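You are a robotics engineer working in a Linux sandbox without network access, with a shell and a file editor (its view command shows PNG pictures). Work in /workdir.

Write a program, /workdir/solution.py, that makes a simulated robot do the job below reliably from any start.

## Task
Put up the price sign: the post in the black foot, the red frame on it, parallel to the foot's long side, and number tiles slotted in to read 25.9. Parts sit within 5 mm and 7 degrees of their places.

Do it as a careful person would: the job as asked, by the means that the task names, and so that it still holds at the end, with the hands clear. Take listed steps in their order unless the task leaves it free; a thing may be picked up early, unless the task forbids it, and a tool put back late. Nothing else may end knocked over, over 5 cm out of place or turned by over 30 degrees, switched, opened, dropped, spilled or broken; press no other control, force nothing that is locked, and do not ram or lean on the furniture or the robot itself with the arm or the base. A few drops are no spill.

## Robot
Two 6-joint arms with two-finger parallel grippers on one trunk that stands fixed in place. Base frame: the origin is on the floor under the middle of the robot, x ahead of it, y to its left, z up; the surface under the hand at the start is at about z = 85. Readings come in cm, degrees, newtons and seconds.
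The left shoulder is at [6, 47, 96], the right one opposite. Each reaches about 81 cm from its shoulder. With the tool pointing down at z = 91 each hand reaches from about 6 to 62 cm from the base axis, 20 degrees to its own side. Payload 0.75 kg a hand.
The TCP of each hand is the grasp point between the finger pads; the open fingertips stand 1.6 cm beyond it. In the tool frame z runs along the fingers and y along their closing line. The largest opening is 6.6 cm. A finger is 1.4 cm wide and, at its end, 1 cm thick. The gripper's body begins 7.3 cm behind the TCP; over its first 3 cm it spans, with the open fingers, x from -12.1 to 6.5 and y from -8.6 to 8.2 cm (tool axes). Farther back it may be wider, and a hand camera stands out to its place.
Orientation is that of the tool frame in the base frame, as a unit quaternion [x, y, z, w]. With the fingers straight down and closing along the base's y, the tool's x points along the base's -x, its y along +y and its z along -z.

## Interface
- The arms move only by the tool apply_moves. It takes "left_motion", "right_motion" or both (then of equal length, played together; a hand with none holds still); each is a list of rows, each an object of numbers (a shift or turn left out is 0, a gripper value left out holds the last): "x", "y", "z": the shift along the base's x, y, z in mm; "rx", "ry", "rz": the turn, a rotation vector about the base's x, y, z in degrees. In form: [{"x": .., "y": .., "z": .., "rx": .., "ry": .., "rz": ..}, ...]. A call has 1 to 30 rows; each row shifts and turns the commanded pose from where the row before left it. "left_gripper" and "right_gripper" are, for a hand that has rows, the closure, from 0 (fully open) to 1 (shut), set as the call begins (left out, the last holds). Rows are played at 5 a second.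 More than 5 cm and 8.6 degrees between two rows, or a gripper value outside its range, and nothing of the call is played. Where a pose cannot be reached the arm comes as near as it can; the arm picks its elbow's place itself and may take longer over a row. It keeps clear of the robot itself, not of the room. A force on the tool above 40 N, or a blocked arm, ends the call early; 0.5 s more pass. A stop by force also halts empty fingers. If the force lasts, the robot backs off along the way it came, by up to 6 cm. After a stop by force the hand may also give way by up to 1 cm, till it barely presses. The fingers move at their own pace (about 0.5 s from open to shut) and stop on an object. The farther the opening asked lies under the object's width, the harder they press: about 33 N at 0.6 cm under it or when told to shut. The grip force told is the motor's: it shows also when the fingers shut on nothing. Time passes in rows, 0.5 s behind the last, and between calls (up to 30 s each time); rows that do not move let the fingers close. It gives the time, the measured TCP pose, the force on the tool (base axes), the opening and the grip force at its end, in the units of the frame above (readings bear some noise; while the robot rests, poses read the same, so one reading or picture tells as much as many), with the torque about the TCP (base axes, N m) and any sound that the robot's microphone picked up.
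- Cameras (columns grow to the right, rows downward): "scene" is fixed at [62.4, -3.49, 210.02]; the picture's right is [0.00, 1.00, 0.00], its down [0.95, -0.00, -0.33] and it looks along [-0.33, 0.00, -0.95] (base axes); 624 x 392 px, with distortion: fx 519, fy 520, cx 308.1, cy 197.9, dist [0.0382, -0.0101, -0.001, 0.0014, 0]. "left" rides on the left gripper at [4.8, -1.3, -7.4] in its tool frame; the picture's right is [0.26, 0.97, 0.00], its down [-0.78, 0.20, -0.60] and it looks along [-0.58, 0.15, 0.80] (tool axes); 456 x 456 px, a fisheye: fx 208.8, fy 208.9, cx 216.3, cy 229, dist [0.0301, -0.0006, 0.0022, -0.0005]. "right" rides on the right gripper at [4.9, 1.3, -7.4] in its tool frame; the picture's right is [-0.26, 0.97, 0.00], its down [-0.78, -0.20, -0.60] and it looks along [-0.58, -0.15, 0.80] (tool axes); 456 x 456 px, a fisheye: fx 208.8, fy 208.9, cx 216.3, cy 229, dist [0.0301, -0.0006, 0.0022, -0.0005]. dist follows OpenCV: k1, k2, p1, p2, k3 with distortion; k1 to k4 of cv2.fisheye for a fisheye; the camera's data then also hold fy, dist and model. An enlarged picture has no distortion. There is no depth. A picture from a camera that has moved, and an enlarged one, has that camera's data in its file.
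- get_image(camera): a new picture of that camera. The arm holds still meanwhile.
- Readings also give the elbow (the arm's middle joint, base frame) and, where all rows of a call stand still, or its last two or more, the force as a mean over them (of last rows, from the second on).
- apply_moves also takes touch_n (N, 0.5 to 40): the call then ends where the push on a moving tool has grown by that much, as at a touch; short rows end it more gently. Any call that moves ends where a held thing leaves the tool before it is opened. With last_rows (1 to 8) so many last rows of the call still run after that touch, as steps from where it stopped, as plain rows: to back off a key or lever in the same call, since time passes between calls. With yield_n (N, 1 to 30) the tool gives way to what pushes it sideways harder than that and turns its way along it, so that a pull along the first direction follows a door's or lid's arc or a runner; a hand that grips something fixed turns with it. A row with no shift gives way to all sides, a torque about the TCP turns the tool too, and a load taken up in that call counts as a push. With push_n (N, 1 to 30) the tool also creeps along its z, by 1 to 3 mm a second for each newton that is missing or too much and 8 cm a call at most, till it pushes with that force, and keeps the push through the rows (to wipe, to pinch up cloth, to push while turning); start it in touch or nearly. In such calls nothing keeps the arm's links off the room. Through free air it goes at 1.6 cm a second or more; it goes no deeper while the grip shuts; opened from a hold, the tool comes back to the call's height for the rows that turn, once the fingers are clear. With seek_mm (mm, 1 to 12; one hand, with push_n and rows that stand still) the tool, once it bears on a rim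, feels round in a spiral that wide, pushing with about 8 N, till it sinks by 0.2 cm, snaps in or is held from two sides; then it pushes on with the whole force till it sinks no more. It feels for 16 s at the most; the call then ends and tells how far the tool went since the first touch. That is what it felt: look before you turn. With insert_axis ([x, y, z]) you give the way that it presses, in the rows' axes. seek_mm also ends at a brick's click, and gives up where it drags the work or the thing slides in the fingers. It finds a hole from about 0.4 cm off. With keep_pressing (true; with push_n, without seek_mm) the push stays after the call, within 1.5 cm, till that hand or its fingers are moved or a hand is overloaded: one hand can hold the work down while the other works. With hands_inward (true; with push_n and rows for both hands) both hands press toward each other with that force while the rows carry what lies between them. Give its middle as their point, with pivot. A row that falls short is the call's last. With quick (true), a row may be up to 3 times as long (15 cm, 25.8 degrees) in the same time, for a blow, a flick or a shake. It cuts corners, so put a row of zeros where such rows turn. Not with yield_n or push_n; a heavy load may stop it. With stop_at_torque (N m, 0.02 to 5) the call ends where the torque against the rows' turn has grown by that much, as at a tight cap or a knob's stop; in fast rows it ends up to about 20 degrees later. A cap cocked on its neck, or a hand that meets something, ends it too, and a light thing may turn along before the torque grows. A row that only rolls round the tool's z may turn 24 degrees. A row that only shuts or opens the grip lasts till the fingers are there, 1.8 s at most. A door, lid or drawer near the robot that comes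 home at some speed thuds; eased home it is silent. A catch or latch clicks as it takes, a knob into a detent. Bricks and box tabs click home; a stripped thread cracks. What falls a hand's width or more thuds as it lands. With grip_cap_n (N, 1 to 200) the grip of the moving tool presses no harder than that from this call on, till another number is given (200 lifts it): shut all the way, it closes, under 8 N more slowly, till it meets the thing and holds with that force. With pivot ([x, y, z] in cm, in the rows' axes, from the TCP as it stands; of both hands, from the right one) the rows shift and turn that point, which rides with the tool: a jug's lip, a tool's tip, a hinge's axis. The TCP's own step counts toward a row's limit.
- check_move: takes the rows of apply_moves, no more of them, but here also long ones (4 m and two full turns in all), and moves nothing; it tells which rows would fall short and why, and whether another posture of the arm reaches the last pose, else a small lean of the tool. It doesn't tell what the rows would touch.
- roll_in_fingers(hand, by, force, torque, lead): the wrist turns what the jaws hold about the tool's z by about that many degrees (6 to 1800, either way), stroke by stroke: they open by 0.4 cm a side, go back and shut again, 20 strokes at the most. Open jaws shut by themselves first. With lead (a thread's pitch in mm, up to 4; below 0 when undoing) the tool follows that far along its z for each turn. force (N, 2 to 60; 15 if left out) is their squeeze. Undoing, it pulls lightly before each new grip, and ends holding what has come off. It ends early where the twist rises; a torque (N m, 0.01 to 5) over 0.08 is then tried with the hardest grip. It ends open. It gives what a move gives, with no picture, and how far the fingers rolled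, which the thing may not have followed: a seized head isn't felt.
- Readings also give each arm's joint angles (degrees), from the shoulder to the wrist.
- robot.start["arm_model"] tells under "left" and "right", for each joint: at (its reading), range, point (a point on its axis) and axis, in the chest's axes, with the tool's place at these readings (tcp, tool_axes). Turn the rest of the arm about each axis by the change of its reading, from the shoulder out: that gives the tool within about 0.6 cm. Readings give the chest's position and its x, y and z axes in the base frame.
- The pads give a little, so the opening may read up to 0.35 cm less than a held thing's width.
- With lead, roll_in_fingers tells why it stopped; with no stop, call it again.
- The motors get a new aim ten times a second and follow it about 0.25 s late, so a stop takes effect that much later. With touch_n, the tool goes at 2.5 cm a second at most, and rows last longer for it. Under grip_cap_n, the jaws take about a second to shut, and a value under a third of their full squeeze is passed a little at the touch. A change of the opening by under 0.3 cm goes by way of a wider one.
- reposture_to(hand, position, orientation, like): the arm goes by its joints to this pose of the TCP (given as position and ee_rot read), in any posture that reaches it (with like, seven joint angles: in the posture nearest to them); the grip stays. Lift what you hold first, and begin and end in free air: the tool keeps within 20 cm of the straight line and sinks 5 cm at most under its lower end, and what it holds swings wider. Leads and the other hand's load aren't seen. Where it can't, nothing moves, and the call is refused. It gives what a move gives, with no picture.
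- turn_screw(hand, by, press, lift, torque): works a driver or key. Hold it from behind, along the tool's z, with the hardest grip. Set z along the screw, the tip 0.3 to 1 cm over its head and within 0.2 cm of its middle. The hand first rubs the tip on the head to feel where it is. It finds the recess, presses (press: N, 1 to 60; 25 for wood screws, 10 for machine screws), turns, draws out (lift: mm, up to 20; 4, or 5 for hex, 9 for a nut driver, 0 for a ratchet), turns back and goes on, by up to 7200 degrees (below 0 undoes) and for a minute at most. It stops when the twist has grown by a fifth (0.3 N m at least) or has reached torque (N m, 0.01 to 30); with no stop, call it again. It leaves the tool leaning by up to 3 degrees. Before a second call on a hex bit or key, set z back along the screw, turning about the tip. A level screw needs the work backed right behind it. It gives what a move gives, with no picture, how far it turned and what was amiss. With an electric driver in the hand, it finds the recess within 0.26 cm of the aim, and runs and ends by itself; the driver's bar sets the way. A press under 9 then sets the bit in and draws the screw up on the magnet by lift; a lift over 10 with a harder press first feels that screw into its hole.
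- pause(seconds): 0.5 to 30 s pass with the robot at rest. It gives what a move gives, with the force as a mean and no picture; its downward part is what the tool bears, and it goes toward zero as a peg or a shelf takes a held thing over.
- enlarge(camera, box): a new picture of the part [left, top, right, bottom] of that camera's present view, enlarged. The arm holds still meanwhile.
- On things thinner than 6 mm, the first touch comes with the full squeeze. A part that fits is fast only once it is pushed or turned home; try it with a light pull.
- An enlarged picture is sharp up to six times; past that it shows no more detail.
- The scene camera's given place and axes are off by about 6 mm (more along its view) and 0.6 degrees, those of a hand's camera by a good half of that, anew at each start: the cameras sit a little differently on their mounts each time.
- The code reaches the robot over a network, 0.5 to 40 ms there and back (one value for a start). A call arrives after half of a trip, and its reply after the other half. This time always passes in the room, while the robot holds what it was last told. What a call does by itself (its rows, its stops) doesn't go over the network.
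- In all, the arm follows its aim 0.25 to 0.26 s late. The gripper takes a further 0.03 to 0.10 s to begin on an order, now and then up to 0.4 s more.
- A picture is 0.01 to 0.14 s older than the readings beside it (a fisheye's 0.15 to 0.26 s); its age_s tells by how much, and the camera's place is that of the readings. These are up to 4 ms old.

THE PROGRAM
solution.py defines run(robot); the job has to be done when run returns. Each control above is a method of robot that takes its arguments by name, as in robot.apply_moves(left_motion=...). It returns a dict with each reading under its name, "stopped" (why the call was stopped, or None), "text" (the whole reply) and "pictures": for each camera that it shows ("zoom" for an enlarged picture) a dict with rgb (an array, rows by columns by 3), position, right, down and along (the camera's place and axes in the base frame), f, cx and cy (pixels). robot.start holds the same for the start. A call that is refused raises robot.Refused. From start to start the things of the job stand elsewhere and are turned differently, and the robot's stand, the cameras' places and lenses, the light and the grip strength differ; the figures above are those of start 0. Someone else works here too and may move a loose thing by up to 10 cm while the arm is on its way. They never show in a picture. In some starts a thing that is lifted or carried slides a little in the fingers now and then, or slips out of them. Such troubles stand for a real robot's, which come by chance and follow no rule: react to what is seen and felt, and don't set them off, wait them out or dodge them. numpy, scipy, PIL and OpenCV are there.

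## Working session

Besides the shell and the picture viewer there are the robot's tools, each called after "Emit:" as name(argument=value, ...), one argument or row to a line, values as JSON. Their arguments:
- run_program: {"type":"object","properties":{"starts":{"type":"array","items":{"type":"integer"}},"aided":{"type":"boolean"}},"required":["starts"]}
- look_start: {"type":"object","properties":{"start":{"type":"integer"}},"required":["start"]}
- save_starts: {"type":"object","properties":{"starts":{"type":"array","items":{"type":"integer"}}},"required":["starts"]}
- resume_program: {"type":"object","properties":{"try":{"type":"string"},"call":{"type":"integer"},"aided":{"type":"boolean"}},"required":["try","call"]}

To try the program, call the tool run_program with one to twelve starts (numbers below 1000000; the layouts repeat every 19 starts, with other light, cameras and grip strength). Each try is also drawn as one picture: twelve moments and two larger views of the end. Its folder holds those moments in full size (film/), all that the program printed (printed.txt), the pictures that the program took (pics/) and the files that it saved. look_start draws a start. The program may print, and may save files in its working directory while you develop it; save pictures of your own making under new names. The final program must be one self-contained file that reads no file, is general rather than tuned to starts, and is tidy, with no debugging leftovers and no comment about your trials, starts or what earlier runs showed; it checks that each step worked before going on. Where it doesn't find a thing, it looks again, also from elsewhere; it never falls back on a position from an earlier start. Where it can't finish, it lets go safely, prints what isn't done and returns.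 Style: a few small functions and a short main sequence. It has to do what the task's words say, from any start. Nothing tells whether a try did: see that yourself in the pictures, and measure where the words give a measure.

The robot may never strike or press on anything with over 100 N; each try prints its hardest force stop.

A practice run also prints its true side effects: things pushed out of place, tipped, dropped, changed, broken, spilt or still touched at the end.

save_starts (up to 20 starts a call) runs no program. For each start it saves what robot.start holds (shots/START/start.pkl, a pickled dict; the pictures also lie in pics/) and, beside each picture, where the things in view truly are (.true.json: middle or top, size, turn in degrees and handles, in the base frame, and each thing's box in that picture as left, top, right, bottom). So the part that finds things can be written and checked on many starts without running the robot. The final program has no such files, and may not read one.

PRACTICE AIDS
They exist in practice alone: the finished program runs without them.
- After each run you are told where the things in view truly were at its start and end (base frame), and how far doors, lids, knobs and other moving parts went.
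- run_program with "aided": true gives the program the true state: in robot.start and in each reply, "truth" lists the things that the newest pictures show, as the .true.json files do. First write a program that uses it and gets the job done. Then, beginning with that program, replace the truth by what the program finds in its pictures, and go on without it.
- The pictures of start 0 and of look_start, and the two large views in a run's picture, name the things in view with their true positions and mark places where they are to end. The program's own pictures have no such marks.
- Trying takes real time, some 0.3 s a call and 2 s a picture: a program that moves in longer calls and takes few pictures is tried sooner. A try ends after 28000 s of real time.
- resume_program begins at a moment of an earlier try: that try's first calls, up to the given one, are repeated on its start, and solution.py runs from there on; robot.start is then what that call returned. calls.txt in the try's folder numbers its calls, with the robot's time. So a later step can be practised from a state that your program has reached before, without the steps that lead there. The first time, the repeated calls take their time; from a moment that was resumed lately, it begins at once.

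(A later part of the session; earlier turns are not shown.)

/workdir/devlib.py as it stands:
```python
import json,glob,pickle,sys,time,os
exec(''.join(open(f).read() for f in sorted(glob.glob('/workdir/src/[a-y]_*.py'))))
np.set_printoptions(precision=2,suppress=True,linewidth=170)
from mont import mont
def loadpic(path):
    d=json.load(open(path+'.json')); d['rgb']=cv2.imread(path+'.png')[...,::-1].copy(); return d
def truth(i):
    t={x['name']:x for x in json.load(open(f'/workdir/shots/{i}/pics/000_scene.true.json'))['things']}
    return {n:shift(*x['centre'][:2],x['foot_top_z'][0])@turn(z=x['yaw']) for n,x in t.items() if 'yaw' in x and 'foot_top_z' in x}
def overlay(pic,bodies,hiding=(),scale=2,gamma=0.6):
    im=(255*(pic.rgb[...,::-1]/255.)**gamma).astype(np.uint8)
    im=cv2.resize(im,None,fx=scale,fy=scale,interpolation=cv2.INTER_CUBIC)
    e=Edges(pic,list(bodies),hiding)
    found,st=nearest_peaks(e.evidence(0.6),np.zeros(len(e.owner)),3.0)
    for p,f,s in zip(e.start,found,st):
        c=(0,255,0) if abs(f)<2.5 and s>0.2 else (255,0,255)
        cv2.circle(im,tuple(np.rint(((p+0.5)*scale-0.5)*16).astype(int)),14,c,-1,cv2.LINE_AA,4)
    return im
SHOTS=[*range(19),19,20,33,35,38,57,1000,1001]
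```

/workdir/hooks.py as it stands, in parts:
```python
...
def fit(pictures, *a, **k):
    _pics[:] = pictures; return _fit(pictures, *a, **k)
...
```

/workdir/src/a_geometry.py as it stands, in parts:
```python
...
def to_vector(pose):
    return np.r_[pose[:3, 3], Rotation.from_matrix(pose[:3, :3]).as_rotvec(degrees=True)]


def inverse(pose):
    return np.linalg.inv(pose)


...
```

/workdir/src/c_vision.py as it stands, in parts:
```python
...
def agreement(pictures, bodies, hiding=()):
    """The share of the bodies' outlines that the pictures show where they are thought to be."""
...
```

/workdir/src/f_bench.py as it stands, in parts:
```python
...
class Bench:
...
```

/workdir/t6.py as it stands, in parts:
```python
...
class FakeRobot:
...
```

View /workdir/tmp/a.png

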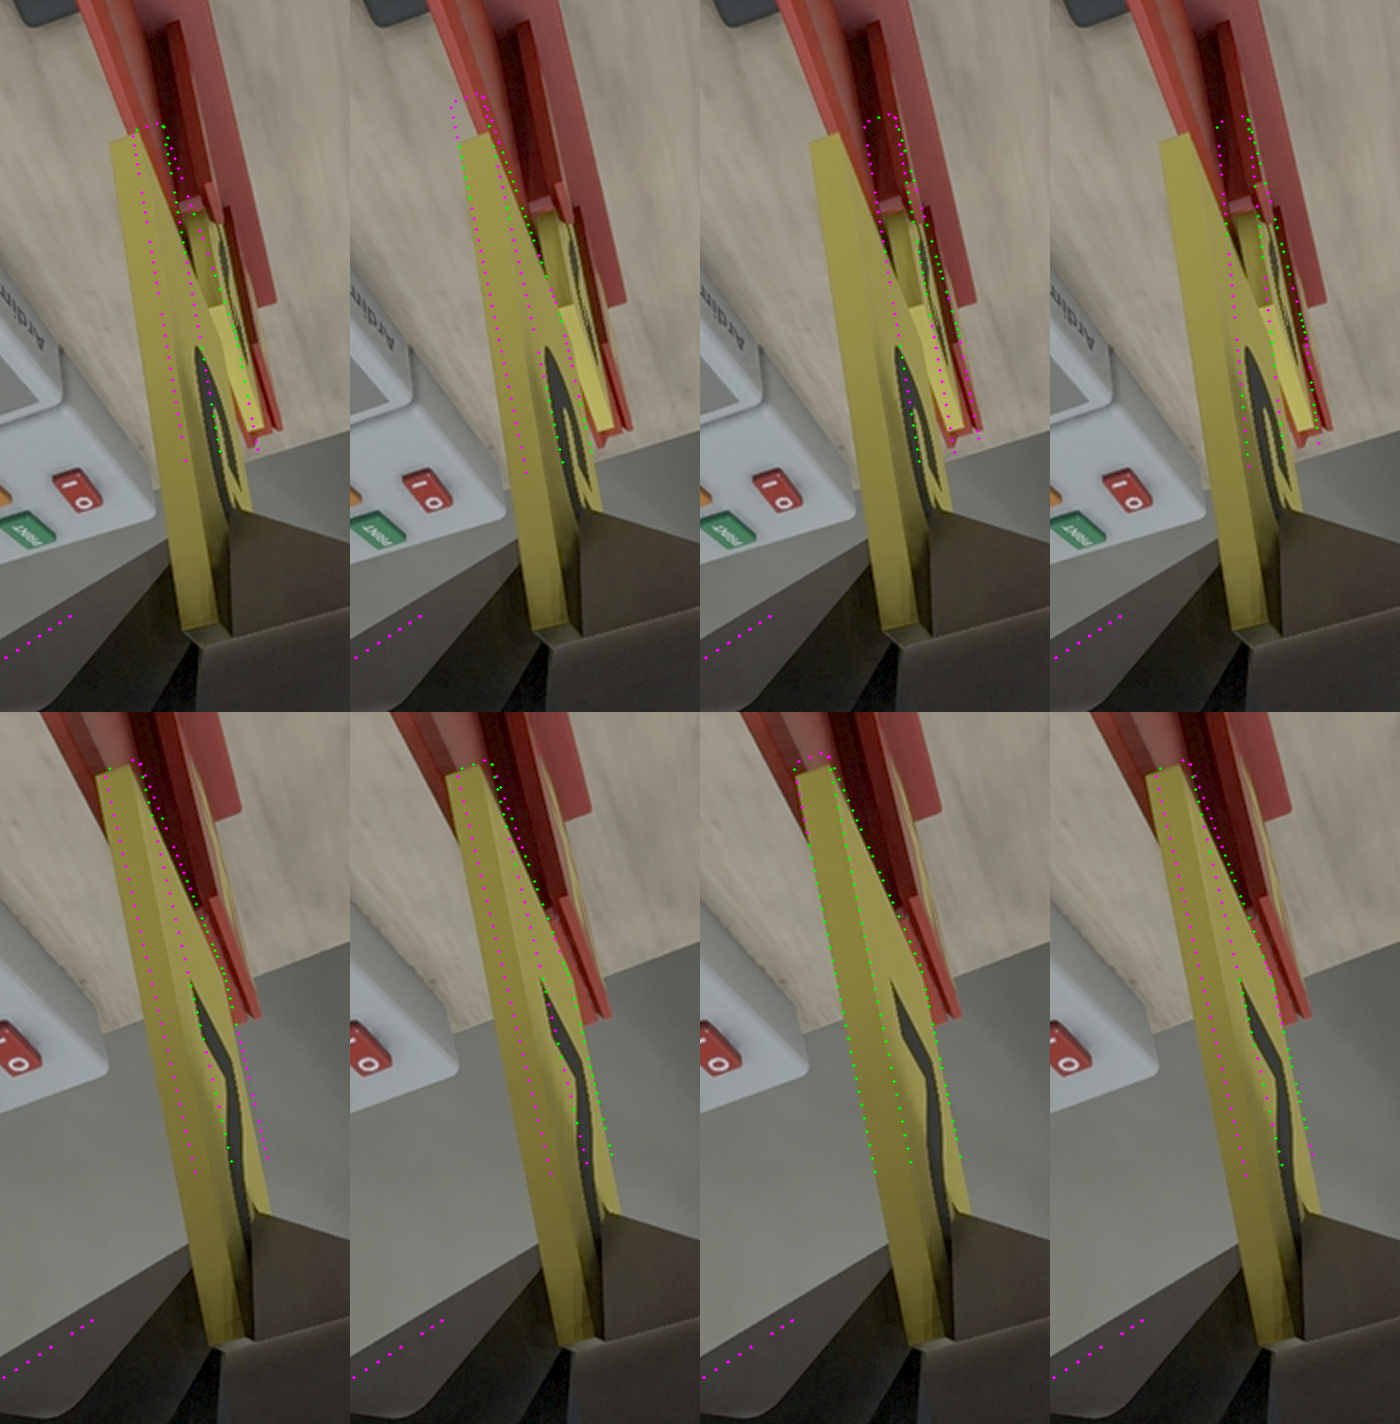

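```bash
cd /workdir && head -2 runs/024_start2/log.txt; grep -h mount runs/02[0-4]*/log.txt | sort -u; grep "look right holder" runs/024_start2/log.txt | cut -c1-150
```

```text
[2 0s] mount left [ 0.06 -0.17  0.21 -0.07 -0.02 -0.16] ['0.91', '0.85'] o01
[4 0s] mount right [ 0.08  0.21  0.32 -0.22  0.34  0.10] ['0.94', '0.84'] o02
[2 0s] mount left [ 0.06 -0.17  0.21 -0.07 -0.02 -0.16] ['0.91', '0.85'] o01
[2 0s] mount left [ 0.10  0.01  0.15 -0.36 -0.12 -0.20] ['0.96', '0.94'] o01
[2 0s] mount left [ 0.10  0.01  0.15 -0.36 -0.12 -0.20] ['0.97', '0.94'] o01
[2 0s] mount left [ 0.11  0.31 -0.35 -0.41 -0.14 -0.36] ['0.93', '0.90'] o01
[2 0s] mount left [ 0.31  0.20 -0.23 -0.20 -0.02  0.03] ['0.94', '0.93'] o01
[2 0s] mount left [-0.28  0.31 -0.37  0.09 -0.02 -0.53] ['1.00', '1.00'] o01
[2 0s] mount left [-0.29  0.31 -0.37  0.09 -0.01 -0.53] ['1.00', '1.00'] o01
[4 0s] mount right [ 0.04  0.31 -0.56 -0.32 -0.30  0.65] ['0.98', '0.96'] o02
[4 0s] mount right [ 0.08  0.21  0.32 -0.22  0.34  0.10] ['0.94', '0.84'] o02
[4 0s] mount right [ 0.08  0.23  0.13 -0.34 -0.01  0.38] ['0.91', '0.86'] o02
[4 0s] mount right [-0.03 -0.10 -0.35  0.15 -0.24  0.35] ['0.99', '0.99'] o02
[4 0s] mount right [-0.03 -0.10 -0.35  0.16 -0.24  0.34] ['0.99', '0.98'] o02
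[4 0s] mount right [-0.07  0.09  0.64 -0.35  0.06  0.21] ['0.95', '0.94'] o02
[4 0s] mount right [-0.08  0.09  0.64 -0.36  0.07  0.21] ['0.96', '0.94'] o02
[33 62s] look right holder o06 hand [-0.37  0.21 -0.10 -0.04  0.52 -0.18] sd [0.5, 0.4, 0.4, 0.8, 0.9, 0.8] ['0.89', '0.82']
[39 74s] look right holder o07 hand [-0.02  0.15 -0.04 -0.05  0.18 -0.13] sd [0.4, 0.4, 0.4, 0.7, 0.8, 0.7] ['0.91', '0.97']
[43 81s] look right holder o08 hand [-0.06  0.21 -0.07 -0.11  0.22 -0.25] sd [0.4, 0.4, 0.4, 0.7, 0.7, 0.7] ['0.92', '0.97']
[141 271s] look right holder o19 hand [ 0.16 -0.19 -0.21 -0.10  0.53  0.34] sd [0.4, 0.5, 0.4, 0.8, 0.8, 0.8] ['0.82', '0.93']
[145 280s] look right holder o20 hand [ 0.15 -0.22 -0.18 -0.21  0.32  0.18] sd [0.4, 0.4, 0.4, 0.8, 0.8, 0.8] ['0.85', '0.87']
[198 380s] look right holder o25 hand [-0.03 -0.12  0.06 -0.14  0.83  0.15] sd [0.3, 0.4, 0.3, 0.7, 0.7, 0.7] ['0.77', '0.64']
[202 389s] look right holder o26 hand [-0.03 -0.07 -0.06  0.02  0.85  0.05] sd [0.3, 0.3, 0.3, 0.7, 0.7, 0.7] ['0.87', '0.80']
```

View /workdir/runs/024_start2/o02_cal.jpg

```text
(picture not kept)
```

```bash
cd /workdir && cat > t11.py <<'E'
from t6 import *
for i in SHOTS:
    out=[]
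    for k in (0,1):
        res=[]
        for clamp in (0,0.3,0.45):
            a=Bench(FakeRobot(i)).arms[k]; m=a.camera.pose; p=a.camera.first; raw=p.rgb
            p.rgb=np.maximum(p.rgb,clamp*np.percentile(p.rgb,90))
            fit([p],a.fingers,{a.camera:[.3,.3,.3,.35,.35,.35]}); p.rgb=raw
            res.append((to_vector(inverse(m)@a.camera.pose),agreement([p],a.fingers)))
        out.append('%s %.2f|%.2f %.2f|%.2f %.2f'%(res[1][0][:3],res[0][1],np.abs(res[0][0]-res[1][0])[:3].max(),res[1][1],np.abs(res[2][0]-res[1][0])[:3].max(),res[2][1]))
    print(i,*out)
E
python t11.py
```

```text
0 [-0.25  0.33 -0.38] 1.00|0.09 1.00|0.31 0.64 [-0.07  0.12  0.64] 1.00|0.07 0.99|0.05 0.98
1 [0.09 0.04 0.17] 0.97|0.05 0.98|0.12 0.92 [-0.05 -0.11 -0.34] 1.00|0.08 1.00|0.10 0.99
2 [ 0.07 -0.13  0.2 ] 0.90|0.09 0.94|0.08 0.89 [ 0.36  0.49 -0.42] 0.87|0.82 0.84|0.12 0.69
3 [0.25 0.09 0.02] 0.88|0.07 0.86|0.11 0.86 [-0.25 -0.59  0.03] 1.00|0.10 0.98|0.06 0.97
4 [ 0.11  0.36 -0.31] 0.94|0.05 0.93|0.03 0.93 [0.08 0.26 0.14] 0.93|0.06 0.92|0.05 0.91
5 [ 0.01 -0.07 -0.16] 1.00|0.07 1.00|0.09 1.00 [-0.39 -0.23  0.32] 0.96|0.09 0.97|0.08 0.92
6 [-0.08 -0.06  0.3 ] 0.90|0.08 0.88|0.05 0.88 [-0.2   0.09  0.09] 0.90|0.09 0.91|0.08 0.90
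7 [-0.12  0.11 -0.46] 0.95|0.04 0.94|0.05 0.93 [-0.18 -0.09  0.61] 0.94|0.09 0.97|0.09 0.99
8 [-0.13 -0.24 -0.48] 0.99|0.07 1.00|0.07 1.00 [-0.09  0.08 -0.1 ] 1.00|0.10 0.99|0.11 0.95
9 [ 0.4  -0.25  0.12] 1.00|0.07 1.00|0.09 0.98 [-0.21 -0.12 -0.49] 0.99|0.13 0.97|0.27 0.80
10 [0.17 0.21 0.13] 1.00|0.06 1.00|0.04 1.00 [0.   0.03 0.08] 0.94|0.07 0.94|0.06 0.92
11 [ 0.41  0.19 -0.6 ] 1.00|0.03 1.00|0.02 1.00 [-0.12  0.01  0.19] 1.00|0.06 1.00|0.07 1.00
12 [-0.07  0.07  0.28] 1.00|0.06 1.00|0.10 0.96 [ 0.09 -0.33  0.48] 0.97|0.08 0.97|0.08 0.96
13 [ 0.01 -0.06 -0.26] 0.84|0.04 0.83|0.05 0.82 [0.01 0.04 0.8 ] 0.87|0.09 0.81|0.69 0.70
14 [ 0.32  0.2  -0.18] 0.95|0.05 0.95|0.08 0.93 [ 0.03  0.33 -0.52] 0.93|0.04 0.96|0.04 0.98
15 [0.17 0.37 0.4 ] 0.88|0.05 0.87|0.05 0.92 [ 0.1  -0.16  0.31] 1.00|0.06 1.00|0.09 1.00
16 [ 0.05 -0.03 -0.18] 1.00|0.05 1.00|0.07 1.00 [-0.19 -0.12 -0.18] 1.00|0.05 1.00|0.07 0.97
17 [-0.11  0.32  0.06] 0.93|0.07 0.94|0.05 0.93 [-0.22 -0.11  0.34] 0.91|0.12 0.92|0.12 0.92
18 [ 0.28 -0.23  0.27] 0.97|0.09 0.95|0.11 0.92 [-0.03 -0.01  0.01] 0.97|0.11 0.98|0.08 0.98
19 [-0.08 -0.14 -0.38] 1.00|0.02 0.99|0.03 0.99 [-0.23  0.29  0.11] 0.95|0.09 0.92|0.07 0.94
20 [-0.12  0.19 -0.01] 1.00|0.02 1.00|0.02 1.00 [0.13 0.09 0.01] 0.94|0.05 0.94|0.02 0.92
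33 [-0.05  0.02 -0.01] 0.95|0.04 0.96|0.05 0.95 [-0.19 -0.04  0.55] 1.00|0.08 1.00|0.08 0.96
35 [ 0.12  0.11 -0.17] 1.00|0.04 1.00|0.06 1.00 [ 0.11 -0.07 -0.12] 1.00|0.09 1.00|0.06 0.97
38 [ 0.26 -0.29  0.6 ] 1.00|0.12 0.98|0.30 0.81 [-0.15  0.12 -0.56] 1.00|0.10 1.00|0.08 1.00
57 [ 0.14 -0.26 -0.02] 0.99|0.14 0.97|0.04 0.97 [-0.15  0.27  0.08] 0.96|0.07 0.97|0.06 0.95
1000 [ 0.14  0.07 -0.29] 1.00|0.03 0.99|0.05 0.99 [-0.22 -0.17 -0.09] 0.99|0.06 1.00|0.06 0.97
1001 [ 0.07  0.25 -0.22] 0.83|0.08 0.82|0.07 0.80 [0.09 0.47 0.55] 0.89|0.05 0.87|0.03 0.92
```

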